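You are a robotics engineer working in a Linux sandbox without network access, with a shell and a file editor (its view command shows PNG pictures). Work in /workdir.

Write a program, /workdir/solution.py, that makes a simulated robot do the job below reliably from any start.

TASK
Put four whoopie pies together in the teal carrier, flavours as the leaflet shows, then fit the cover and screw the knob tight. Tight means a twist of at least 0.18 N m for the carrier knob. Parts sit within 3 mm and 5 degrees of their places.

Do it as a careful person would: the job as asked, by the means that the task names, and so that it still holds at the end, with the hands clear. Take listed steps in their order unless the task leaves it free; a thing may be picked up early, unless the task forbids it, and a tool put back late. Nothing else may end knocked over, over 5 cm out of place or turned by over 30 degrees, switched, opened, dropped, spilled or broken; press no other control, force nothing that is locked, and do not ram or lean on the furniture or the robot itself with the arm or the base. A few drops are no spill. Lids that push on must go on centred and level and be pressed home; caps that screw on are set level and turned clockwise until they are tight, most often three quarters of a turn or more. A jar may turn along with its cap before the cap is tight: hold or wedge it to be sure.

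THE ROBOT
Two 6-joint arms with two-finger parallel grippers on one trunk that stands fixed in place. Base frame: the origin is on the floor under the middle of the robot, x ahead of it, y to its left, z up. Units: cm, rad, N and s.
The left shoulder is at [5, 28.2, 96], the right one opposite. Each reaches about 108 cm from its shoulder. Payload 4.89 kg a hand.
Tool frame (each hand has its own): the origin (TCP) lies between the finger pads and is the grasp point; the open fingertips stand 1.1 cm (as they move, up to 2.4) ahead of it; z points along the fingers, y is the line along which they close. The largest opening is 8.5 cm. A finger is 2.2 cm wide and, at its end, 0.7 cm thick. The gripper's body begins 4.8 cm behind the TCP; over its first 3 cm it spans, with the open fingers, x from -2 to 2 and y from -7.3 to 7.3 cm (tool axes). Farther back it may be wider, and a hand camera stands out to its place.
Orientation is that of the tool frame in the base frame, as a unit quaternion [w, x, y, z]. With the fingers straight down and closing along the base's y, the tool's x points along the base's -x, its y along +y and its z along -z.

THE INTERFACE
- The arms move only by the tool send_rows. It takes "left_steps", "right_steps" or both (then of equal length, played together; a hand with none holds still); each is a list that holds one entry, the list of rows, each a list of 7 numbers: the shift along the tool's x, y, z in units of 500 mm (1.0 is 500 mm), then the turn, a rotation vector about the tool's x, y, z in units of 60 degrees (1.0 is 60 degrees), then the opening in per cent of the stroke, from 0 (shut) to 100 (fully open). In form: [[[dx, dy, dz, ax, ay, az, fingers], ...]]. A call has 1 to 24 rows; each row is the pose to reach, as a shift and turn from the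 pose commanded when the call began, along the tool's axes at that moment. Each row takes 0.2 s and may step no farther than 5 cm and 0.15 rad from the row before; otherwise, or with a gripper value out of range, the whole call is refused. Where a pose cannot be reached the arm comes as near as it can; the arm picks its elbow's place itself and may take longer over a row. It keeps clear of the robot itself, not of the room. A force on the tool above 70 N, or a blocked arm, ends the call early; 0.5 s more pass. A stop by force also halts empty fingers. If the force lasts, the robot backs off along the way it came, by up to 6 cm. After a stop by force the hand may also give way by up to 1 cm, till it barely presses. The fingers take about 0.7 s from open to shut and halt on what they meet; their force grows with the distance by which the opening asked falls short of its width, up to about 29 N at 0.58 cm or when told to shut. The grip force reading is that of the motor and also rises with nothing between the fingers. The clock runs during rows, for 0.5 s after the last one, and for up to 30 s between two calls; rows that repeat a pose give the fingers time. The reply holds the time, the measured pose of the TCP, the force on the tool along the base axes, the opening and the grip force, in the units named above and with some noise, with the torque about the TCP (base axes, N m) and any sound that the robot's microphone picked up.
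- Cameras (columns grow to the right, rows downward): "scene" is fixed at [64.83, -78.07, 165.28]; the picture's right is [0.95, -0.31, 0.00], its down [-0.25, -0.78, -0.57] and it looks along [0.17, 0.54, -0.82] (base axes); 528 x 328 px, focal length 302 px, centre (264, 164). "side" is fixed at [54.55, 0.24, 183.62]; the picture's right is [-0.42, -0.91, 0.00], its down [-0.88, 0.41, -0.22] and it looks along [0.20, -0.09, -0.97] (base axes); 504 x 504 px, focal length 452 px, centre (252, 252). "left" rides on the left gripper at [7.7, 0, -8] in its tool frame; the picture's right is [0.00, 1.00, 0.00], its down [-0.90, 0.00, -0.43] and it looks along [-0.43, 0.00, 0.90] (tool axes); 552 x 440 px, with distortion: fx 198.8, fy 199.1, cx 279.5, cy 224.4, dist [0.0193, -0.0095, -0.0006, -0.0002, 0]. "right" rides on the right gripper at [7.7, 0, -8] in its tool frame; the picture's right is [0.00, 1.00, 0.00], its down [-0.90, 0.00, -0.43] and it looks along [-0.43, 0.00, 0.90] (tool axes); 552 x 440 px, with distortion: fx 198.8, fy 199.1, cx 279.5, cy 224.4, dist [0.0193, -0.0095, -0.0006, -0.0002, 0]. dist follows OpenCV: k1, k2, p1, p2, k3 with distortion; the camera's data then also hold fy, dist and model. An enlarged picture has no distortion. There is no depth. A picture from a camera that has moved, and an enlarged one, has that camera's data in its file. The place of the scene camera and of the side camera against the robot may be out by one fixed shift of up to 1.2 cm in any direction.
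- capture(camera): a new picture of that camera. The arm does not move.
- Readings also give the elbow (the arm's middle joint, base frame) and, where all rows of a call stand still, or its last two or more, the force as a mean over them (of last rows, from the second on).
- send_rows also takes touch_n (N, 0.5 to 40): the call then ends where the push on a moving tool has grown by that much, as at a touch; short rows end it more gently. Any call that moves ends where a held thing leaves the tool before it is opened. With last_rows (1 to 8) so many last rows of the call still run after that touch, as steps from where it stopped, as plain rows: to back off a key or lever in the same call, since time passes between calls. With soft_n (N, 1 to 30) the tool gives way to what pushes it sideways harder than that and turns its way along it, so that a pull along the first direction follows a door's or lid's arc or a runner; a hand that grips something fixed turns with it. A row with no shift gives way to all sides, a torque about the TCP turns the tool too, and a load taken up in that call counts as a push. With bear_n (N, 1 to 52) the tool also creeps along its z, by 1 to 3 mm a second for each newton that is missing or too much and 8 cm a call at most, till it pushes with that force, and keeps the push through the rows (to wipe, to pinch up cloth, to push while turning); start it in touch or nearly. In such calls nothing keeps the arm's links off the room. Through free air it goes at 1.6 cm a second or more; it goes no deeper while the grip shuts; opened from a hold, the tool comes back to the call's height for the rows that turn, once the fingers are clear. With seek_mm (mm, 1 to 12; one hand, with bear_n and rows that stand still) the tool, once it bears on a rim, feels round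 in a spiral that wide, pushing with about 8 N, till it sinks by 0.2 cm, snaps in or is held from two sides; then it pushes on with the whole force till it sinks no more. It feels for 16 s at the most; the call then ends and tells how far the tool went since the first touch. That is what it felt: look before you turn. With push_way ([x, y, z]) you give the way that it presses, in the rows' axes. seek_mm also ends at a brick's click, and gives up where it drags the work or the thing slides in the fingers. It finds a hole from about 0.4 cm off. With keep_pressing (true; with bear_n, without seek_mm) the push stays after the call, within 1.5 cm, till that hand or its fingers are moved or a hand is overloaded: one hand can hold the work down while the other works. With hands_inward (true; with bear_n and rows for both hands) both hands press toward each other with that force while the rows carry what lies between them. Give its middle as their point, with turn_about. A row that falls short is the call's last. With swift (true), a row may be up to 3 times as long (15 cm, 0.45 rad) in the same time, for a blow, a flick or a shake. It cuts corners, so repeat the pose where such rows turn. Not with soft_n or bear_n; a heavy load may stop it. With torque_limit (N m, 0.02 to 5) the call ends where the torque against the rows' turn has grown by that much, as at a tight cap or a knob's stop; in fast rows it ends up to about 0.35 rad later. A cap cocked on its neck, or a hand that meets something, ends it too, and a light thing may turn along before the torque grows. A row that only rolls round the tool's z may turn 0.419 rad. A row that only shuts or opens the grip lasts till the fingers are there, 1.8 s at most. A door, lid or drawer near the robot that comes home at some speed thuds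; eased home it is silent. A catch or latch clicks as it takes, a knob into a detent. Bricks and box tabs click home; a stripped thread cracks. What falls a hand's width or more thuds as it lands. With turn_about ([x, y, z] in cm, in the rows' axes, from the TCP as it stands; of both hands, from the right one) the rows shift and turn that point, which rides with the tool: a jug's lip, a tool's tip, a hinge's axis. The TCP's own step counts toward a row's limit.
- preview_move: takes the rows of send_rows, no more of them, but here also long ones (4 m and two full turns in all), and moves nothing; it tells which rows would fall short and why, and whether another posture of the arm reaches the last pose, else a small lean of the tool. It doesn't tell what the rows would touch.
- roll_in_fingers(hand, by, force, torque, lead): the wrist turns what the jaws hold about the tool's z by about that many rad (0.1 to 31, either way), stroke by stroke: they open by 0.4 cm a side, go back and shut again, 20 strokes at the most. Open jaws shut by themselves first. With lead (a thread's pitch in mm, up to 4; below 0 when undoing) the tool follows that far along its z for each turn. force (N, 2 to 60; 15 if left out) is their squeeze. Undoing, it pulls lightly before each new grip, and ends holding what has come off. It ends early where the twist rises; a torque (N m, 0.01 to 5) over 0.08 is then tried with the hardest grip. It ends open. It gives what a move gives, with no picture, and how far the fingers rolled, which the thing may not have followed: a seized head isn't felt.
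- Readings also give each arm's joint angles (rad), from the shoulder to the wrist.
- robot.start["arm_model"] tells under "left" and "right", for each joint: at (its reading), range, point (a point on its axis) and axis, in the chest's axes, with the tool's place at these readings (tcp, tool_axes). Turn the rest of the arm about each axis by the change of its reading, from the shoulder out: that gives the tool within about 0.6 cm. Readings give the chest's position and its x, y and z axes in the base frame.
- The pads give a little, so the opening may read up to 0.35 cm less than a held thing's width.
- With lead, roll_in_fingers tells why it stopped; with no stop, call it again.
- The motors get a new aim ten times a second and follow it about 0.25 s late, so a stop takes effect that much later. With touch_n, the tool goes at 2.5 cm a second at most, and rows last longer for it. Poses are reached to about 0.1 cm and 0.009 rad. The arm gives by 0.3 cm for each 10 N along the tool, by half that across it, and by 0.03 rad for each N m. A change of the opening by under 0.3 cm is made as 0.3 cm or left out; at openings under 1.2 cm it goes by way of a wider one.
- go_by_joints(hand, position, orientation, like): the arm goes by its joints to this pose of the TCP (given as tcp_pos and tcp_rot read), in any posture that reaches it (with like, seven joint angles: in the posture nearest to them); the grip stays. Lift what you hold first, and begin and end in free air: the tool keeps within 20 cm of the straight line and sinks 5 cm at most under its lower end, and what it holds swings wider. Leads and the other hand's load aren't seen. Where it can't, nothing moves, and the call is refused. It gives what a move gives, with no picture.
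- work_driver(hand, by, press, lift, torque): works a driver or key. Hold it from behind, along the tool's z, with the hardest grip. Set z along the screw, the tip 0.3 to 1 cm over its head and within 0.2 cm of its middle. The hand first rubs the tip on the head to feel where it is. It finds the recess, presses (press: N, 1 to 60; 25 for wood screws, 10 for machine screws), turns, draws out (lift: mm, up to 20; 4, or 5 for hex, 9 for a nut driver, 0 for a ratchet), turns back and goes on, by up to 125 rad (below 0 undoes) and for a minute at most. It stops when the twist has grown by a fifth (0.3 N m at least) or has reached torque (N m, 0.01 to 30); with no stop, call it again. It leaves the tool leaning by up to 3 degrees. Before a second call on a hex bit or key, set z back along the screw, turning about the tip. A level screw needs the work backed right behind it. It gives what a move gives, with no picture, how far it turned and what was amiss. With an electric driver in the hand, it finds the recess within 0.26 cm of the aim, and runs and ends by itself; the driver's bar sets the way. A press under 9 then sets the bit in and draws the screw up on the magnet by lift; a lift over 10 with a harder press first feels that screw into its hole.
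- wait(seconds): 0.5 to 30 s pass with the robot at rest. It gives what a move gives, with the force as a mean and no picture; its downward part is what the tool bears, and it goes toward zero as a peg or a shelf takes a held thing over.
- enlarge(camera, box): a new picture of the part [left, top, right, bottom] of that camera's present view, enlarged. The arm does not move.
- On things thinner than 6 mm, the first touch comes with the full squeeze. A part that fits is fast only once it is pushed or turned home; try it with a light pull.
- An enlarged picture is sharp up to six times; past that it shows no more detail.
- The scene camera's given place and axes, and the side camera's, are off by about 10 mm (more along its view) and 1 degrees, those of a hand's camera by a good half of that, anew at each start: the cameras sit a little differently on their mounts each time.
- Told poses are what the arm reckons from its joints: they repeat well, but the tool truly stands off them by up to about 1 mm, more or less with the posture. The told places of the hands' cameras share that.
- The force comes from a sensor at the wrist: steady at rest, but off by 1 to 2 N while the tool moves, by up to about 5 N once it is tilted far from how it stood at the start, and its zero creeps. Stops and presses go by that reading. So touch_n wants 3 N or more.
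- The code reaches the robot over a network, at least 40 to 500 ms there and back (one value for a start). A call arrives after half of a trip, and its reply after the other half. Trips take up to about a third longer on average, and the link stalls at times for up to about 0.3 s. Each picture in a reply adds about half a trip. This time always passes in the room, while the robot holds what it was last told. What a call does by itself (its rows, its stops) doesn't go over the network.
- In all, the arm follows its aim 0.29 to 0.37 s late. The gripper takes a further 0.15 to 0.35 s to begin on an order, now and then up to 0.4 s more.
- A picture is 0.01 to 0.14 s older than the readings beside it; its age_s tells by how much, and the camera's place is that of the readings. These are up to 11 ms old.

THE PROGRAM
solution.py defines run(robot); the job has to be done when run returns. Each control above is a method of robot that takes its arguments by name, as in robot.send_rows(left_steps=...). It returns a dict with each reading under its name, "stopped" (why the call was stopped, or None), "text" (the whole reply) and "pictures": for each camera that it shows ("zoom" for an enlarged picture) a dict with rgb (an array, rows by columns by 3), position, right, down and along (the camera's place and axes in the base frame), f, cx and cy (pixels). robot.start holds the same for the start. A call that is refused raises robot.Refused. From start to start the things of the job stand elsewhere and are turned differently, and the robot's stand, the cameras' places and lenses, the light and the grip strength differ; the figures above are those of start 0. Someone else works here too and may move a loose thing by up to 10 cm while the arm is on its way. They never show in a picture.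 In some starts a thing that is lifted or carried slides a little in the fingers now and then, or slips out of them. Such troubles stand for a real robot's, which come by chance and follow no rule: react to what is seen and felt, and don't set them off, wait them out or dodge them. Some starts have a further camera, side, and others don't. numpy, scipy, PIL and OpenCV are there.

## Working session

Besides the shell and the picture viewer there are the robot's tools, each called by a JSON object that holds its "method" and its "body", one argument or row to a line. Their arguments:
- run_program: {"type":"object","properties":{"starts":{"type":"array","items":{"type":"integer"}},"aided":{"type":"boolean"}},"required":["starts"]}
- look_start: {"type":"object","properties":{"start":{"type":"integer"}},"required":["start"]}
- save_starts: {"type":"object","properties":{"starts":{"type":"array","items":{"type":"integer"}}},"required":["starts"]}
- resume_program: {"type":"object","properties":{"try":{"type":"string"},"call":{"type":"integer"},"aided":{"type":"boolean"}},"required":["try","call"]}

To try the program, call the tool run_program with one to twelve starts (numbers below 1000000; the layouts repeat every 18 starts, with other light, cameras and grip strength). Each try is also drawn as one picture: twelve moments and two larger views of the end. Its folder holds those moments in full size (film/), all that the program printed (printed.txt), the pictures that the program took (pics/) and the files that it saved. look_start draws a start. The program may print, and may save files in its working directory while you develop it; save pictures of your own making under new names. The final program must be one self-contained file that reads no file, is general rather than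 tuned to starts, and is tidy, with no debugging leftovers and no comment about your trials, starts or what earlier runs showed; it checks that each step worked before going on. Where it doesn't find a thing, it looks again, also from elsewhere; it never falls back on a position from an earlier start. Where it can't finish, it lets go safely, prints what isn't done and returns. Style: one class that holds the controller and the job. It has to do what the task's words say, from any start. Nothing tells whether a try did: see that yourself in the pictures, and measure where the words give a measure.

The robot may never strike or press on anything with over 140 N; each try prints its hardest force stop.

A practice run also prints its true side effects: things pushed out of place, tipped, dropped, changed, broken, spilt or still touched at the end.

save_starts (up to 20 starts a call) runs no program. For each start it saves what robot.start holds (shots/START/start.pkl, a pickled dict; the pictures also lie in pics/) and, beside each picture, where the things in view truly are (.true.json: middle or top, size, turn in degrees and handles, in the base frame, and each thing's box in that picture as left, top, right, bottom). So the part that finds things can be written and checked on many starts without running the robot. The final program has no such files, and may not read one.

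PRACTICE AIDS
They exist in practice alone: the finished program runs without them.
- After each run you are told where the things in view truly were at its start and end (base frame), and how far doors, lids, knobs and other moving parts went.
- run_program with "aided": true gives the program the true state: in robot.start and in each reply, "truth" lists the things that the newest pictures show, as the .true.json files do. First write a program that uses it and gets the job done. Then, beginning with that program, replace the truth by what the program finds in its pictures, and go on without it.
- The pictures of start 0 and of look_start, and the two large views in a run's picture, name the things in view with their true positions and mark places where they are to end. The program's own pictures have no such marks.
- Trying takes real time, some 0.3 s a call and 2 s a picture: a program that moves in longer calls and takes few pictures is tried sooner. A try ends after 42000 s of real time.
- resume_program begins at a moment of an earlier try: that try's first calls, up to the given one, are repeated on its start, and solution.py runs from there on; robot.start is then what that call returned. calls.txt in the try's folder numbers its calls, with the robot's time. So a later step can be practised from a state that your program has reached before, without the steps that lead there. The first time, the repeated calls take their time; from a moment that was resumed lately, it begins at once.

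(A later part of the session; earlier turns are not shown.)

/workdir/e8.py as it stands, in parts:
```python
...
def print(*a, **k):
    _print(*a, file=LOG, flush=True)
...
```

{"method": "run_program", "body": {
  "starts": [117,118,119,120,121,122,123,124,125,126,127,128]
}}

```text
start 117: the program ran to its end; ended at 1221 s after 540 calls; force stops 0; side effects: none; picture: runs/040_start117/film.png
truly, at the start (base frame, cm): pie carrier middle [78.4, -12.0, 78.8], turned -106.0 degrees; chocolate cake cap middle [81.6, 8.4, 75.3], turned 178.0 degrees; marshmallow filling middle [81.6, -33.0, 75.0], turned -92.0 degrees; chocolate cake cap middle [81.9, 17.0, 75.3], turned -92.0 degrees; red velvet cake cap middle [73.0, 8.7, 75.3], turned -142.0 degrees; marshmallow filling middle [64.5, -40.3, 75.0], turned -92.0 degrees; red velvet cake cap middle [90.5, 16.7, 75.3], turned -22.0 degrees; chocolate cake cap middle [82.2, 25.6, 75.3], turned -102.0 degrees; mint filling middle [64.8, -32.3, 75.0], turned -92.0 degrees; chocolate cake cap middle [73.6, 25.9, 75.3], turned 48.0 degrees; vanilla cake cap middle [73.3, 17.3, 75.3], turned -62.0 degrees; strawberry filling middle [73.1, -32.6, 75.0], turned -92.0 degrees; vanilla cake cap middle [90.1, 8.1, 75.3], turned 118.0 degrees; carrier cover middle [77.8, -49.1, 78.3], turned -92.0 degrees; carrier knob middle [90.8, 25.3, 75.9], turned -92.0 degrees; cake tray middle [81.9, 17.0, 74.5], turned -92.0 degrees
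truly, at the end (base frame, cm): pie carrier middle [78.4, -12.0, 78.8], turned -106.0 degrees; chocolate cake cap middle [81.3, -17.4, 76.3], turned 157.0 degrees; marshmallow filling middle [75.6, -6.9, 77.8], turned -148.0 degrees; chocolate cake cap middle [75.6, -6.8, 79.4], turned -139.0 degrees; red velvet cake cap middle [73.2, -14.9, 76.3], turned -141.0 degrees; marshmallow filling middle [73.2, -14.9, 77.8], turned -93.0 degrees; red velvet cake cap middle [73.2, -14.9, 79.4], turned -21.0 degrees; chocolate cake cap middle [75.5, -6.7, 76.3], turned -119.0 degrees; mint filling middle [81.2, -17.4, 77.8], turned -108.0 degrees; chocolate cake cap middle [81.3, -17.3, 79.4], turned -3.0 degrees; vanilla cake cap middle [83.7, -9.3, 76.3], turned -63.0 degrees; strawberry filling middle [83.8, -9.2, 77.8], turned -57.0 degrees; vanilla cake cap middle [83.7, -9.2, 79.4], turned 118.0 degrees; carrier cover middle [78.4, -12.1, 78.5], turned -107.0 degrees; carrier knob middle [78.4, -12.0, 83.9], turned -103.0 degrees; filling tray middle [74.6, -44.2, 74.5], turned -92.0 degrees
Done: four pies are in the carrier, the cover is on and the knob is tight.

start 118: the program ran to its end; ended at 1302 s after 531 calls; force stops 0; side effects: none; picture: runs/040_start118/film.png
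truly, at the start (base frame, cm): pie carrier middle [79.8, -16.4, 78.8], turned -99.0 degrees; chocolate cake cap middle [74.9, 7.7, 75.3], turned 164.0 degrees; marshmallow filling middle [84.5, -35.2, 75.0], turned -87.0 degrees; chocolate cake cap middle [77.2, 16.0, 75.3], turned -106.0 degrees; red velvet cake cap middle [66.6, 10.0, 75.3], turned -156.0 degrees; marshmallow filling middle [68.1, -44.0, 75.0], turned -87.0 degrees; red velvet cake cap middle [85.5, 13.7, 75.3], turned -36.0 degrees; chocolate cake cap middle [79.5, 24.2, 75.3], turned -116.0 degrees; mint filling middle [67.7, -36.0, 75.0], turned -87.0 degrees; chocolate cake cap middle [71.2, 26.6, 75.3], turned 34.0 degrees; vanilla cake cap middle [68.9, 18.3, 75.3], turned -76.0 degrees; strawberry filling middle [76.0, -35.6, 75.0], turned -87.0 degrees; vanilla cake cap middle [83.2, 5.4, 75.3], turned 104.0 degrees; carrier cover middle [82.2, -51.6, 78.3], turned -87.0 degrees; carrier knob middle [87.8, 21.9, 75.9], turned -106.0 degrees; cake tray middle [77.2, 16.0, 74.5], turned -106.0 degrees
truly, at the end (base frame, cm): pie carrier middle [79.7, -16.4, 78.8], turned -99.0 degrees; chocolate cake cap middle [83.2, -21.3, 76.3], turned 159.0 degrees; marshmallow filling middle [76.2, -11.7, 77.8], turned -138.0 degrees; chocolate cake cap middle [83.2, -21.2, 79.4], turned -150.0 degrees; red velvet cake cap middle [74.8, -19.9, 76.3], turned -157.0 degrees; marshmallow filling middle [74.9, -19.9, 77.8], turned -87.0 degrees; red velvet cake cap middle [74.9, -19.9, 79.4], turned -45.0 degrees; chocolate cake cap middle [76.2, -11.6, 76.3], turned -120.0 degrees; mint filling middle [83.2, -21.3, 77.8], turned -92.0 degrees; chocolate cake cap middle [76.2, -11.6, 79.4], turned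 -5.0 degrees; vanilla cake cap middle [84.5, -13.0, 76.3], turned -75.0 degrees; strawberry filling middle [84.5, -12.9, 77.8], turned -62.0 degrees; vanilla cake cap middle [84.6, -13.0, 79.4], turned 105.0 degrees; carrier cover middle [79.7, -16.4, 78.5], turned -97.0 degrees; carrier knob middle [79.7, -16.4, 83.9], turned -124.0 degrees; filling tray middle [78.5, -47.0, 74.5], turned -87.0 degrees
Done: four pies are in the carrier, the cover is on and the knob is tight.

start 119: the program ran to its end; ended at 1125 s after 504 calls; force stops 0; side effects: none; picture: runs/040_start119/film.png
truly, at the start (base frame, cm): pie carrier middle [76.7, -16.4, 78.8], turned 5.0 degrees; chocolate cake cap middle [82.2, 5.4, 75.3], turned -167.0 degrees; marshmallow filling middle [84.7, -35.2, 75.0], turned -86.0 degrees; chocolate cake cap middle [80.3, 13.8, 75.3], turned -77.0 degrees; red velvet cake cap middle [73.9, 3.4, 75.3], turned -127.0 degrees; marshmallow filling middle [68.5, -44.5, 75.0], turned -86.0 degrees; red velvet cake cap middle [88.6, 15.7, 75.3], turned -7.0 degrees; chocolate cake cap middle [78.3, 22.1, 75.3], turned -87.0 degrees; mint filling middle [67.9, -36.5, 75.0], turned -86.0 degrees; chocolate cake cap middle [69.9, 20.2, 75.3], turned 63.0 degrees; vanilla cake cap middle [71.9, 11.8, 75.3], turned -47.0 degrees; strawberry filling middle [76.2, -35.9, 75.0], turned -86.0 degrees; vanilla cake cap middle [90.6, 7.4, 75.3], turned 133.0 degrees; carrier cover middle [82.8, -51.7, 78.3], turned -86.0 degrees; carrier knob middle [86.7, 24.1, 75.9], turned -77.0 degrees; filling tray middle [79.1, -47.2, 74.5], turned -86.0 degrees
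truly, at the end (base frame, cm): pie carrier middle [76.7, -16.4, 78.8], turned 5.0 degrees; chocolate cake cap middle [81.2, -20.3, 76.3], turned -172.0 degrees; marshmallow filling middle [72.1, -12.5, 77.8], turned -131.0 degrees; chocolate cake cap middle [72.0, -12.5, 79.4], turned -92.0 degrees; red velvet cake cap middle [72.8, -20.9, 76.3], turned -122.0 degrees; marshmallow filling middle [72.8, -20.9, 77.8], turned -80.0 degrees; red velvet cake cap middle [72.7, -21.0, 79.4], turned 9.0 degrees; chocolate cake cap middle [72.1, -12.5, 76.3], turned -87.0 degrees; mint filling middle [81.2, -20.3, 77.8], turned -80.0 degrees; chocolate cake cap middle [81.3, -20.3, 79.4], turned 39.0 degrees; vanilla cake cap middle [80.6, -11.8, 76.3], turned -41.0 degrees; strawberry filling middle [80.6, -11.8, 77.8], turned -56.0 degrees; vanilla cake cap middle [80.6, -11.8, 79.4], turned 135.0 degrees; carrier cover middle [76.6, -16.4, 78.5], turned -81.0 degrees; carrier knob middle [76.7, -16.4, 83.9], turned -84.0 degrees; filling tray middle [79.1, -47.2, 74.5], turned -86.0 degrees
Done: four pies are in the carrier, the cover is on and the knob is tight.

start 120: the program ran to its end; ended at 1113 s after 500 calls; force stops 0; side effects: none; picture: runs/040_start120/film.png
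truly, at the start (base frame, cm): pie carrier middle [76.8, -15.1, 78.8], turned -87.0 degrees; chocolate cake cap middle [79.8, 7.5, 75.3], turned -165.0 degrees; marshmallow filling middle [84.8, -34.7, 75.0], turned -88.0 degrees; chocolate cake cap middle [77.6, 15.8, 75.3], turned -75.0 degrees; red velvet cake cap middle [71.5, 5.3, 75.3], turned -125.0 degrees; marshmallow filling middle [68.4, -43.4, 75.0], turned -88.0 degrees; red velvet cake cap middle [85.9, 18.0, 75.3], turned -5.0 degrees; chocolate cake cap middle [75.4, 24.1, 75.3], turned -85.0 degrees; mint filling middle [68.0, -35.4, 75.0], turned -88.0 degrees; chocolate cake cap middle [67.1, 21.9, 75.3], turned 65.0 degrees; vanilla cake cap middle [69.3, 13.6, 75.3], turned -45.0 degrees; strawberry filling middle [76.3, -35.0, 75.0], turned -88.0 degrees; vanilla cake cap middle [88.1, 9.7, 75.3], turned 135.0 degrees; carrier cover middle [82.4, -51.1, 78.3], turned -88.0 degrees; carrier knob middle [83.7, 26.3, 75.9], turned -75.0 degrees; filling tray middle [78.8, -46.4, 74.5], turned -88.0 degrees
truly, at the end (base frame, cm): pie carrier middle [76.8, -15.1, 78.8], turned -87.0 degrees; chocolate cake cap middle [81.2, -19.2, 76.3], turned -156.0 degrees; marshmallow filling middle [72.3, -11.1, 77.8], turned -135.0 degrees; chocolate cake cap middle [72.4, -11.0, 79.4], turned -90.0 degrees; red velvet cake cap middle [72.8, -19.5, 76.3], turned -115.0 degrees; marshmallow filling middle [72.7, -19.5, 77.8], turned -88.0 degrees; red velvet cake cap middle [72.7, -19.5, 79.4], turned 6.0 degrees; chocolate cake cap middle [72.4, -11.1, 76.3], turned -85.0 degrees; mint filling middle [81.2, -19.2, 77.8], turned -88.0 degrees; chocolate cake cap middle [81.1, -19.2, 79.4], turned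 35.0 degrees; vanilla cake cap middle [80.9, -10.7, 76.3], turned -41.0 degrees; strawberry filling middle [80.9, -10.7, 77.8], turned -52.0 degrees; vanilla cake cap middle [80.8, -10.7, 79.4], turned 135.0 degrees; carrier cover middle [76.8, -15.1, 78.5], turned -83.0 degrees; carrier knob middle [76.8, -15.1, 83.9], turned -87.0 degrees; filling tray middle [78.8, -46.4, 74.5], turned -88.0 degrees
Done: four pies are in the carrier, the cover is on and the knob is tight.

start 121: the program ran to its end; ended at 1195 s after 550 calls; force stops 0; side effects: none; picture: runs/040_start121/film.png
truly, at the start (base frame, cm): pie carrier middle [81.5, -13.2, 78.8], turned -91.0 degrees; chocolate cake cap middle [75.6, 8.0, 75.3], turned 175.0 degrees; marshmallow filling middle [84.9, -33.6, 75.0], turned -90.0 degrees; chocolate cake cap middle [76.4, 16.5, 75.3], turned -95.0 degrees; red velvet cake cap middle [67.0, 8.7, 75.3], turned -145.0 degrees; marshmallow filling middle [68.1, -41.7, 75.0], turned -90.0 degrees; red velvet cake cap middle [84.9, 15.7, 75.3], turned -25.0 degrees; chocolate cake cap middle [77.1, 25.1, 75.3], turned -105.0 degrees; mint filling middle [68.1, -33.7, 75.0], turned -90.0 degrees; chocolate cake cap middle [68.6, 25.9, 75.3], turned 45.0 degrees; vanilla cake cap middle [67.8, 17.3, 75.3], turned -65.0 degrees; strawberry filling middle [76.4, -33.6, 75.0], turned -90.0 degrees; vanilla cake cap middle [84.1, 7.2, 75.3], turned 115.0 degrees; carrier cover middle [81.8, -49.9, 78.3], turned -90.0 degrees; carrier knob middle [85.7, 24.3, 75.9], turned -95.0 degrees; cake tray middle [76.4, 16.5, 74.5], turned -95.0 degrees
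truly, at the end (base frame, cm): pie carrier middle [81.5, -13.1, 78.8], turned -91.0 degrees; chocolate cake cap middle [85.5, -17.5, 76.3], turned 175.0 degrees; marshmallow filling middle [77.3, -8.8, 77.8], turned -130.0 degrees; chocolate cake cap middle [85.6, -17.5, 79.4], turned -144.0 degrees; red velvet cake cap middle [77.1, -17.2, 76.3], turned -145.0 degrees; marshmallow filling middle [77.1, -17.1, 77.8], turned -90.0 degrees; red velvet cake cap middle [77.1, -17.3, 79.4], turned -45.0 degrees; chocolate cake cap middle [77.4, -8.8, 76.3], turned -147.0 degrees; mint filling middle [85.6, -17.5, 77.8], turned -90.0 degrees; chocolate cake cap middle [77.4, -8.8, 79.4], turned 20.0 degrees; vanilla cake cap middle [85.8, -9.0, 76.3], turned -65.0 degrees; strawberry filling middle [85.8, -9.0, 77.8], turned -55.0 degrees; vanilla cake cap middle [85.8, -9.0, 79.4], turned 119.0 degrees; carrier cover middle [81.5, -13.1, 78.5], turned -90.0 degrees; carrier knob middle [81.5, -13.1, 83.9], turned -116.0 degrees; filling tray middle [78.4, -45.1, 74.5], turned -90.0 degrees
Done: four pies are in the carrier, the cover is on and the knob is tight.

start 122: the program ran to its end; ended at 1036 s after 503 calls; force stops 0; side effects: none; picture: runs/040_start122/film.png
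truly, at the start (base frame, cm): pie carrier middle [77.2, -14.5, 78.8], turned -87.0 degrees; chocolate cake cap middle [74.6, 10.5, 75.3], turned 169.0 degrees; marshmallow filling middle [82.1, -31.6, 75.0], turned -89.0 degrees; chocolate cake cap middle [76.1, 18.9, 75.3], turned -101.0 degrees; red velvet cake cap middle [66.1, 12.1, 75.3], turned -151.0 degrees; marshmallow filling middle [65.5, -39.9, 75.0], turned -89.0 degrees; red velvet cake cap middle [84.6, 17.3, 75.3], turned -31.0 degrees; chocolate cake cap middle [77.7, 27.4, 75.3], turned -111.0 degrees; mint filling middle [65.3, -31.9, 75.0], turned -89.0 degrees; chocolate cake cap middle [69.3, 29.0, 75.3], turned 39.0 degrees; vanilla cake cap middle [67.7, 20.5, 75.3], turned -71.0 degrees; strawberry filling middle [73.6, -31.8, 75.0], turned -89.0 degrees; vanilla cake cap middle [83.0, 8.9, 75.3], turned 109.0 degrees; carrier cover middle [79.3, -48.0, 78.3], turned -89.0 degrees; carrier knob middle [86.2, 25.8, 75.9], turned -101.0 degrees; cake tray middle [76.1, 18.9, 74.5], turned -101.0 degrees
truly, at the end (base frame, cm): pie carrier middle [77.0, -14.3, 78.8], turned -87.0 degrees; chocolate cake cap middle [81.6, -18.3, 76.3], turned 169.0 degrees; marshmallow filling middle [72.6, -10.3, 77.8], turned -134.0 degrees; chocolate cake cap middle [81.5, -18.3, 79.4], turned -145.0 degrees; red velvet cake cap middle [72.9, -18.8, 76.3], turned -145.0 degrees; marshmallow filling middle [73.0, -18.7, 77.8], turned -88.0 degrees; red velvet cake cap middle [72.9, -18.8, 79.4], turned -19.0 degrees; chocolate cake cap middle [72.6, -10.3, 76.3], turned -105.0 degrees; mint filling middle [81.4, -18.3, 77.8], turned -99.0 degrees; chocolate cake cap middle [72.6, -10.4, 79.4], turned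 12.0 degrees; vanilla cake cap middle [81.0, -9.8, 76.3], turned -65.0 degrees; strawberry filling middle [81.0, -9.9, 77.8], turned -52.0 degrees; vanilla cake cap middle [81.0, -9.8, 79.4], turned 119.0 degrees; carrier cover middle [77.0, -14.3, 78.5], turned -88.0 degrees; carrier knob middle [77.0, -14.3, 83.9], turned -115.0 degrees; filling tray middle [75.8, -43.2, 74.5], turned -89.0 degrees
Done: four pies are in the carrier, the cover is on and the knob is tight.

start 123: the program ran to its end; ended at 1105 s after 527 calls; force stops 0; side effects: none; picture: runs/040_start123/film.png
truly, at the start (base frame, cm): pie carrier middle [81.7, -13.4, 78.8], turned -91.0 degrees; chocolate cake cap middle [81.6, 6.3, 75.3], turned -173.0 degrees; marshmallow filling middle [80.6, -30.9, 75.0], turned -89.0 degrees; chocolate cake cap middle [80.6, 14.8, 75.3], turned -83.0 degrees; red velvet cake cap middle [73.1, 5.2, 75.3], turned -133.0 degrees; marshmallow filling middle [64.0, -39.2, 75.0], turned -89.0 degrees; red velvet cake cap middle [89.2, 15.8, 75.3], turned -13.0 degrees; chocolate cake cap middle [79.6, 23.3, 75.3], turned -93.0 degrees; mint filling middle [63.8, -31.3, 75.0], turned -89.0 degrees; chocolate cake cap middle [71.1, 22.3, 75.3], turned 57.0 degrees; vanilla cake cap middle [72.1, 13.8, 75.3], turned -53.0 degrees; strawberry filling middle [72.1, -31.1, 75.0], turned -89.0 degrees; vanilla cake cap middle [90.2, 7.3, 75.3], turned 127.0 degrees; carrier cover middle [77.9, -47.2, 78.3], turned -89.0 degrees; carrier knob middle [88.1, 24.4, 75.9], turned -83.0 degrees
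truly, at the end (base frame, cm): pie carrier middle [81.8, -13.4, 78.8], turned -91.0 degrees; chocolate cake cap middle [85.9, -17.6, 76.3], turned -178.0 degrees; marshmallow filling middle [77.6, -9.0, 77.8], turned -134.0 degrees; chocolate cake cap middle [77.6, -9.0, 79.4], turned -118.0 degrees; red velvet cake cap middle [77.5, -17.4, 76.3], turned -134.0 degrees; marshmallow filling middle [77.6, -17.5, 77.8], turned -89.0 degrees; red velvet cake cap middle [77.5, -17.5, 79.4], turned -17.0 degrees; chocolate cake cap middle [77.6, -9.0, 76.3], turned -93.0 degrees; mint filling middle [85.9, -17.7, 77.8], turned -89.0 degrees; chocolate cake cap middle [86.0, -17.7, 79.4], turned 7.0 degrees; vanilla cake cap middle [86.1, -9.1, 76.3], turned -53.0 degrees; strawberry filling middle [86.1, -9.1, 77.8], turned -53.0 degrees; vanilla cake cap middle [86.1, -9.1, 79.4], turned 128.0 degrees; carrier cover middle [81.7, -13.3, 78.5], turned -89.0 degrees; carrier knob middle [81.8, -13.4, 83.9], turned -89.0 degrees; filling tray middle [74.4, -42.5, 74.5], turned -89.0 degrees
Done: four pies are in the carrier, the cover is on and the knob is tight.

start 124: the program ran to its end; ended at 1378 s after 579 calls; force stops 0; side effects: none; picture: runs/040_start124/film.png
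truly, at the start (base frame, cm): pie carrier middle [88.4, -7.9, 78.8], turned -91.0 degrees; chocolate cake cap middle [82.9, 13.2, 75.3], turned -173.0 degrees; marshmallow filling middle [89.8, -29.1, 75.0], turned -98.0 degrees; chocolate cake cap middle [81.8, 21.8, 75.3], turned -83.0 degrees; red velvet cake cap middle [74.4, 12.1, 75.3], turned -133.0 degrees; marshmallow filling middle [72.0, -34.6, 75.0], turned -98.0 degrees; red velvet cake cap middle [90.4, 22.8, 75.3], turned -13.0 degrees; chocolate cake cap middle [80.8, 30.3, 75.3], turned -93.0 degrees; mint filling middle [73.1, -26.6, 75.0], turned -98.0 degrees; chocolate cake cap middle [72.2, 29.2, 75.3], turned 57.0 degrees; vanilla cake cap middle [73.3, 20.7, 75.3], turned -53.0 degrees; strawberry filling middle [81.3, -27.8, 75.0], turned -98.0 degrees; vanilla cake cap middle [91.4, 14.3, 75.3], turned 127.0 degrees; carrier cover middle [84.3, -44.8, 78.3], turned -98.0 degrees; carrier knob middle [89.3, 31.4, 75.9], turned -83.0 degrees; cake tray middle [81.8, 21.8, 74.5], turned -83.0 degrees
truly, at the end (base frame, cm): pie carrier middle [88.3, -7.9, 78.8], turned -91.0 degrees; chocolate cake cap middle [92.4, -12.3, 76.3], turned -161.0 degrees; marshmallow filling middle [84.2, -3.6, 77.8], turned -135.0 degrees; chocolate cake cap middle [84.1, -3.5, 79.4], turned -117.0 degrees; red velvet cake cap middle [83.9, -12.1, 76.3], turned -134.0 degrees; marshmallow filling middle [84.0, -12.1, 77.8], turned -93.0 degrees; red velvet cake cap middle [84.0, -12.1, 79.4], turned -22.0 degrees; chocolate cake cap middle [84.2, -3.6, 76.3], turned -93.0 degrees; mint filling middle [92.4, -12.3, 77.8], turned -104.0 degrees; chocolate cake cap middle [92.5, -12.2, 79.4], turned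 57.0 degrees; vanilla cake cap middle [92.5, -3.7, 76.3], turned -42.0 degrees; strawberry filling middle [92.6, -3.8, 77.8], turned -58.0 degrees; vanilla cake cap middle [92.5, -3.8, 79.4], turned 143.0 degrees; carrier cover middle [88.3, -7.9, 78.5], turned -98.0 degrees; carrier knob middle [88.3, -7.9, 83.9], turned -91.0 degrees; filling tray middle [81.7, -39.5, 74.5], turned -98.0 degrees
Done: four pies are in the carrier, the cover is on and the knob is tight.

start 125: the program ran to its end; ended at 1161 s after 577 calls; force stops 0; side effects: none; picture: runs/040_start125/film.png
truly, at the start (base frame, cm): pie carrier middle [83.0, -10.9, 78.8], turned -98.0 degrees; chocolate cake cap middle [81.3, 10.4, 75.3], turned 179.0 degrees; marshmallow filling middle [87.6, -33.8, 75.0], turned -90.0 degrees; chocolate cake cap middle [81.4, 19.0, 75.3], turned -91.0 degrees; red velvet cake cap middle [72.7, 10.6, 75.3], turned -141.0 degrees; marshmallow filling middle [70.7, -41.6, 75.0], turned -90.0 degrees; red velvet cake cap middle [90.0, 18.8, 75.3], turned -21.0 degrees; chocolate cake cap middle [81.6, 27.6, 75.3], turned -101.0 degrees; mint filling middle [70.8, -33.6, 75.0], turned -90.0 degrees; chocolate cake cap middle [73.0, 27.8, 75.3], turned 49.0 degrees; vanilla cake cap middle [72.8, 19.2, 75.3], turned -61.0 degrees; strawberry filling middle [79.1, -33.7, 75.0], turned -90.0 degrees; vanilla cake cap middle [89.9, 10.2, 75.3], turned 119.0 degrees; carrier cover middle [84.4, -50.0, 78.3], turned -90.0 degrees; carrier knob middle [90.2, 27.4, 75.9], turned -91.0 degrees
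truly, at the end (base frame, cm): pie carrier middle [82.9, -10.9, 78.8], turned -97.0 degrees; chocolate cake cap middle [86.7, -15.6, 76.3], turned -101.0 degrees; marshmallow filling middle [79.2, -6.1, 77.8], turned -136.0 degrees; chocolate cake cap middle [79.3, -6.1, 79.4], turned -125.0 degrees; red velvet cake cap middle [78.2, -14.6, 76.3], turned -141.0 degrees; marshmallow filling middle [78.2, -14.6, 77.8], turned -90.0 degrees; red velvet cake cap middle [78.1, -14.6, 79.4], turned -14.0 degrees; chocolate cake cap middle [79.3, -6.2, 76.3], turned -108.0 degrees; mint filling middle [86.6, -15.6, 77.8], turned -95.0 degrees; chocolate cake cap middle [86.6, -15.7, 79.4], turned 6.0 degrees; vanilla cake cap middle [87.6, -7.2, 76.3], turned -61.0 degrees; strawberry filling middle [87.7, -7.2, 77.8], turned -55.0 degrees; vanilla cake cap middle [87.7, -7.3, 79.4], turned 164.0 degrees; carrier cover middle [82.9, -10.9, 78.5], turned -100.0 degrees; carrier knob middle [82.9, -10.9, 83.9], turned -100.0 degrees; filling tray middle [81.0, -45.2, 74.5], turned -90.0 degrees
Done: four pies are in the carrier, the cover is on and the knob is tight.

start 126: the program ran to its end; ended at 1112 s after 547 calls; force stops 0; side effects: none; picture: runs/040_start126/film.png
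truly, at the start (base frame, cm): pie carrier middle [88.3, -14.3, 78.8], turned -91.0 degrees; chocolate cake cap middle [86.5, 8.5, 75.3], turned -162.0 degrees; marshmallow filling middle [87.4, -36.5, 75.0], turned -77.0 degrees; chocolate cake cap middle [83.8, 16.6, 75.3], turned -72.0 degrees; red velvet cake cap middle [78.3, 5.7, 75.3], turned -122.0 degrees; marshmallow filling middle [72.7, -48.0, 75.0], turned -77.0 degrees; red velvet cake cap middle [91.9, 19.3, 75.3], turned -2.0 degrees; chocolate cake cap middle [81.0, 24.8, 75.3], turned -82.0 degrees; mint filling middle [71.0, -40.2, 75.0], turned -77.0 degrees; chocolate cake cap middle [72.9, 22.1, 75.3], turned 68.0 degrees; vanilla cake cap middle [75.6, 13.9, 75.3], turned -42.0 degrees; strawberry filling middle [79.1, -38.4, 75.0], turned -77.0 degrees; vanilla cake cap middle [94.6, 11.2, 75.3], turned 138.0 degrees; carrier cover middle [87.9, -53.1, 78.3], turned -77.0 degrees; carrier knob middle [89.2, 27.5, 75.9], turned -72.0 degrees
truly, at the end (base frame, cm): pie carrier middle [88.3, -14.2, 78.8], turned -92.0 degrees; chocolate cake cap middle [92.4, -18.6, 76.3], turned -165.0 degrees; marshmallow filling middle [84.2, -9.9, 77.8], turned -28.0 degrees; chocolate cake cap middle [84.3, -9.8, 79.4], turned -109.0 degrees; red velvet cake cap middle [83.9, -18.3, 76.3], turned -123.0 degrees; marshmallow filling middle [84.0, -18.3, 77.8], turned -78.0 degrees; red velvet cake cap middle [84.0, -18.3, 79.4], turned 4.0 degrees; chocolate cake cap middle [84.3, -9.8, 76.3], turned -87.0 degrees; mint filling middle [92.4, -18.6, 77.8], turned -77.0 degrees; chocolate cake cap middle [92.4, -18.6, 79.4], turned 29.0 degrees; vanilla cake cap middle [92.7, -10.0, 76.3], turned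 -38.0 degrees; strawberry filling middle [92.7, -10.0, 77.8], turned -59.0 degrees; vanilla cake cap middle [92.8, -10.1, 79.4], turned 142.0 degrees; carrier cover middle [88.4, -14.2, 78.5], turned -78.0 degrees; carrier knob middle [88.3, -14.2, 83.9], turned -87.0 degrees; filling tray middle [83.5, -49.1, 74.5], turned -77.0 degrees
Done: four pies are in the carrier, the cover is on and the knob is tight.

start 127: the program ran to its end; ended at 1154 s after 573 calls; force stops 0; side effects: none; picture: runs/040_start127/film.png
truly, at the start (base frame, cm): pie carrier middle [84.8, -7.7, 78.8], turned -96.0 degrees; chocolate cake cap middle [74.5, 14.4, 75.3], turned 174.0 degrees; marshmallow filling middle [85.7, -30.2, 75.0], turned -97.0 degrees; chocolate cake cap middle [75.4, 23.0, 75.3], turned -96.0 degrees; red velvet cake cap middle [65.9, 15.4, 75.3], turned -146.0 degrees; marshmallow filling middle [68.1, -36.3, 75.0], turned -97.0 degrees; red velvet cake cap middle [84.0, 22.0, 75.3], turned -26.0 degrees; chocolate cake cap middle [76.3, 31.5, 75.3], turned -106.0 degrees; mint filling middle [69.0, -28.3, 75.0], turned -97.0 degrees; chocolate cake cap middle [67.8, 32.5, 75.3], turned 44.0 degrees; vanilla cake cap middle [66.9, 23.9, 75.3], turned -66.0 degrees; strawberry filling middle [77.2, -29.3, 75.0], turned -97.0 degrees; vanilla cake cap middle [83.0, 13.5, 75.3], turned 114.0 degrees; carrier cover middle [80.7, -46.1, 78.3], turned -97.0 degrees; carrier knob middle [84.9, 30.6, 75.9], turned -96.0 degrees; cake tray middle [75.4, 23.0, 74.5], turned -96.0 degrees
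truly, at the end (base frame, cm): pie carrier middle [84.8, -7.6, 78.8], turned -96.0 degrees; chocolate cake cap middle [88.6, -12.3, 76.3], turned 168.0 degrees; marshmallow filling middle [81.1, -2.9, 77.8], turned -138.0 degrees; chocolate cake cap middle [88.6, -12.3, 79.4], turned -139.0 degrees; red velvet cake cap middle [80.2, -11.3, 76.3], turned -145.0 degrees; marshmallow filling middle [80.2, -11.3, 77.8], turned -92.0 degrees; red velvet cake cap middle [80.2, -11.3, 79.4], turned -15.0 degrees; chocolate cake cap middle [81.1, -2.9, 76.3], turned -110.0 degrees; mint filling middle [88.6, -12.4, 77.8], turned -108.0 degrees; chocolate cake cap middle [81.0, -2.9, 79.4], turned 10.0 degrees; vanilla cake cap middle [89.5, -3.8, 76.3], turned -67.0 degrees; strawberry filling middle [89.5, -3.8, 77.8], turned -47.0 degrees; vanilla cake cap middle [89.5, -3.9, 79.4], turned 133.0 degrees; carrier cover middle [84.8, -7.6, 78.5], turned -102.0 degrees; carrier knob middle [84.8, -7.6, 83.9], turned -109.0 degrees; filling tray middle [77.9, -40.9, 74.5], turned -96.0 degrees
Done: four pies are in the carrier, the cover is on and the knob is tight.

start 128: the program ran to its end; ended at 1073 s after 491 calls; force stops 0; side effects: none; picture: runs/040_start128/film.png
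truly, at the start (base frame, cm): pie carrier middle [83.5, -11.4, 78.8], turned 83.0 degrees; chocolate cake cap middle [74.8, 9.9, 75.3], turned 169.0 degrees; marshmallow filling middle [81.5, -35.7, 75.0], turned -79.0 degrees; chocolate cake cap middle [76.4, 18.4, 75.3], turned -101.0 degrees; red velvet cake cap middle [66.3, 11.5, 75.3], turned -151.0 degrees; marshmallow filling middle [66.5, -46.7, 75.0], turned -79.0 degrees; red velvet cake cap middle [84.8, 16.8, 75.3], turned -31.0 degrees; chocolate cake cap middle [78.0, 26.8, 75.3], turned -111.0 degrees; mint filling middle [65.0, -38.9, 75.0], turned -79.0 degrees; chocolate cake cap middle [69.5, 28.4, 75.3], turned 39.0 degrees; vanilla cake cap middle [67.9, 19.9, 75.3], turned -71.0 degrees; strawberry filling middle [73.1, -37.3, 75.0], turned -79.0 degrees; vanilla cake cap middle [83.2, 8.3, 75.3], turned 109.0 degrees; carrier cover middle [81.5, -52.3, 78.3], turned -79.0 degrees; carrier knob middle [86.4, 25.2, 75.9], turned -101.0 degrees; filling tray middle [77.3, -48.2, 74.5], turned -79.0 degrees
truly, at the end (base frame, cm): pie carrier middle [83.6, -11.5, 78.8], turned 84.0 degrees; chocolate cake cap middle [87.3, -16.2, 76.3], turned 164.0 degrees; marshmallow filling middle [79.8, -6.8, 77.8], turned -29.0 degrees; chocolate cake cap middle [87.2, -16.2, 79.4], turned -147.0 degrees; red velvet cake cap middle [78.8, -15.2, 76.3], turned -151.0 degrees; marshmallow filling middle [78.9, -15.2, 77.8], turned -79.0 degrees; red velvet cake cap middle [78.9, -15.2, 79.4], turned -21.0 degrees; chocolate cake cap middle [79.8, -6.7, 76.3], turned -112.0 degrees; mint filling middle [87.3, -16.2, 77.8], turned -83.0 degrees; chocolate cake cap middle [79.9, -6.7, 79.4], turned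 0.0 degrees; vanilla cake cap middle [88.3, -7.8, 76.3], turned -72.0 degrees; strawberry filling middle [88.3, -7.8, 77.8], turned -59.0 degrees; vanilla cake cap middle [88.3, -7.8, 79.4], turned 108.0 degrees; carrier cover middle [83.5, -11.5, 78.5], turned -84.0 degrees; carrier knob middle [83.6, -11.5, 83.9], turned -117.0 degrees; filling tray middle [77.3, -48.2, 74.5], turned -79.0 degrees
Done: four pies are in the carrier, the cover is on and the knob is tight.
```

```bash
cd /workdir; for d in runs/040_start*; do echo -n "${d##*start}: tw $(grep 'twist ->' $d/log.txt | awk '{print $NF}' | tr '\n' ' ')lost $(grep -c 'sight_load -> .*False' $d/log.txt); "; done; echo
cp sol.py solution.py
python3 - <<'E'
import ast,re
src=open('solution.py').read(); t=ast.parse(src)
names=[n.name for n in ast.walk(t) if isinstance(n,(ast.FunctionDef,ast.ClassDef))]
names+=[x.id for n in t.body if isinstance(n,ast.Assign) for tg in n.targets for x in ast.walk(tg) if isinstance(x,ast.Name)]
names+=re.findall(r'self\.(\w+) = ',src)
print('unused:',sorted({n for n in names if len(re.findall(r'\b'+n+r'\b',src))<2}))
print('classes:',[n.name for n in t.body if isinstance(n,ast.ClassDef)],'lines',src.count('\n'))
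print('suspect:',[l.strip()[:80] for l in src.splitlines() if re.search(r'open\(|truth|pickle|TODO|debug|imwrite|trial|print\(',l)])
E
grep -n "^ *#" solution.py | grep -v -- "-----" | cut -c1-130
```

```text
117: tw 0.28 lost 0; 118: tw 0.42 lost 0; 119: tw 0.29 lost 0; 120: tw 0.31 lost 0; 121: tw 0.35 lost 1; 122: tw 0.33 lost 0; 123: tw 0.28 lost 0; 124: tw 0.23 lost 0; 125: tw 0.30 lost 1; 126: tw 0.32 lost 0; 127: tw 0.28 lost 0; 128: tw 0.34 lost 0; 
unused: ['__init__']
classes: ['WhoopiePieJob'] lines 1488
suspect: ["print('Done: four pies are in the carrier, the cover is on and the knob is tight", "print(f'Stopped: {trouble}. Not done: {self.layers_missing()} of the 12 pie laye"]
16:# The leaflet's pies: bearing of the well from the post (0 is ahead, 90 left), cake, filling.
21:# Colours as log(red / green), log(blue / green) and log(brightness / that of a picture's light parts).
22:# Marshmallow and the knob are white.
29:# outlines: profiles (radius, height) that a camera may see; waist: height of the ring that shows
30:# best; tips: height of the fingertips in the grip; wide, shut: openings to approach and to hold.
31:# Cake and cream dent easily, so they are held with only 1 to 2 N.
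56:# The knob's head and stem as profiles about the middle of the head, and the tilts it can rest in.
421:        # The first change of hue tells the edge from a shadow's. It is then placed exactly by
422:        # the part of the colour that the background, however lit, cannot give.
691:            # The cover's bare hub looks much like a knob on the stud.
827:        # A short arc does not tell the rim's height.
1005:        # On a pie, a top's outline runs into that of the bottom, so its known height is the better guide.
1051:        # Until this grip has worked, the next one keeps away from where its fingers go.
1193:                # Left lying across the arm, the knob is easy to turn further in a second go.
```

```bash
cd /workdir; n=$(grep -n 'tighten' runs/040_start124/log.txt | head -1 | cut -d: -f1); tail -n +$n runs/040_start124/log.txt | sed 's/stopped in row[^[]*//' | cut -c1-170 | head -26; cmp sol.py solution.py && echo same
```

```text
 tighten t 1077.50
      ! call 549 t 1145.50   [88.24, -7.84, 86.99] gap 5.00 0.10 F [0.10, -0.20, -1.00] T [0.03, -0.01, -0.02] 10.05
      ! call 550 t 1225.50   [88.28, -7.81, 86.81] gap 4.93 0.10 F [0.00, -0.10, -1.10] T [0.01, -0.02, -0.02] 12.50
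      ! call 551 t 1286.00   [88.13, -7.83, 86.72] gap 5.00 0.20 F [-0.50, -0.80, -0.80] T [0.13, -0.11, -0.01] 11.19
      ! call 552 t 1324.80 the twist at the wrist rose to the torque asked for  [88.21, -7.83, 86.73] gap 4.87 0.10 F [-0.30, 0.20, -1.00] T [-0.03, -0.07, -0.01] 3.79
      ! call 558 t 1335.40   [88.22, -7.81, 86.40] gap 3.36 28.20 F [-3.00, -1.50, 14.40] T [-0.11, -0.01, 0.10] 
      ! call 559 t 1337.40   [88.23, -7.81, 86.39] gap 3.36 27.80 F [-2.70, -1.90, 14.70] T [0.23, 0.09, 0.17] 
      ! call 560 t 1339.40   [88.23, -7.80, 86.38] gap 3.36 28.20 F [-2.40, -1.80, 14.80] T [0.07, 0.07, 0.21] 
      ! call 561 t 1341.30   [88.24, -7.80, 86.38] gap 3.36 27.50 F [-2.80, -1.90, 14.10] T [0.05, 0.01, 0.29] 
      ! call 562 t 1343.20   [88.25, -7.80, 86.36] gap 3.36 28.20 F [-3.40, -2.00, 13.70] T [0.11, -0.05, 0.22] 
      ! call 563 t 1345.20   [88.24, -7.79, 86.32] gap 3.39 27.70 F [-3.50, -1.50, 13.20] T [-0.04, -0.11, 0.31] 
      ! call 564 t 1347.20   [88.27, -7.79, 86.27] gap 3.39 27.50 F [-1.60, 0.20, 14.40] T [0.12, -0.04, 0.22] 
      ! call 565 t 1349.20   [88.27, -7.79, 86.20] gap 3.39 28.20 F [-1.00, 0.30, 13.30] T [0.10, 0.01, 0.24] 
      ! call 566 t 1351.10   [88.29, -7.79, 86.09] gap 3.36 27.50 F [-1.50, -0.30, 15.10] T [0.20, 0.01, -0.02] 
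      ! call 567 t 1353.00   [88.27, -7.79, 85.96] gap 3.36 26.70 F [-1.20, 0.80, 14.40] T [0.04, -0.02, 0.08] 
      ! call 568 t 1355.00   [88.28, -7.81, 85.90] gap 3.33 25.40 F [1.40, 0.20, 14.00] T [0.01, -0.05, 0.04] 
      ! call 569 t 1357.00   [88.28, -7.81, 85.83] gap 3.29 25.70 F [-0.90, -2.20, 16.30] T [0.01, -0.07, 0.15] 
  twist -> = 0.23
      ! call 576 t 1370.70 [88.30, -7.75, 87.82] gap 0.00 21.30 F [0.70, 0.30, -0.60] T [-0.03, 0.08, -0.03] 
      ~ move right [88.28, -7.81, 13.15] None False calls 1 off [0.02, 0.06, 0.6] yaw-14 lean1 lower
  knob_is_home -> = True
END t 1377.50 calls 579 pics 119 real 1962.80
same
```

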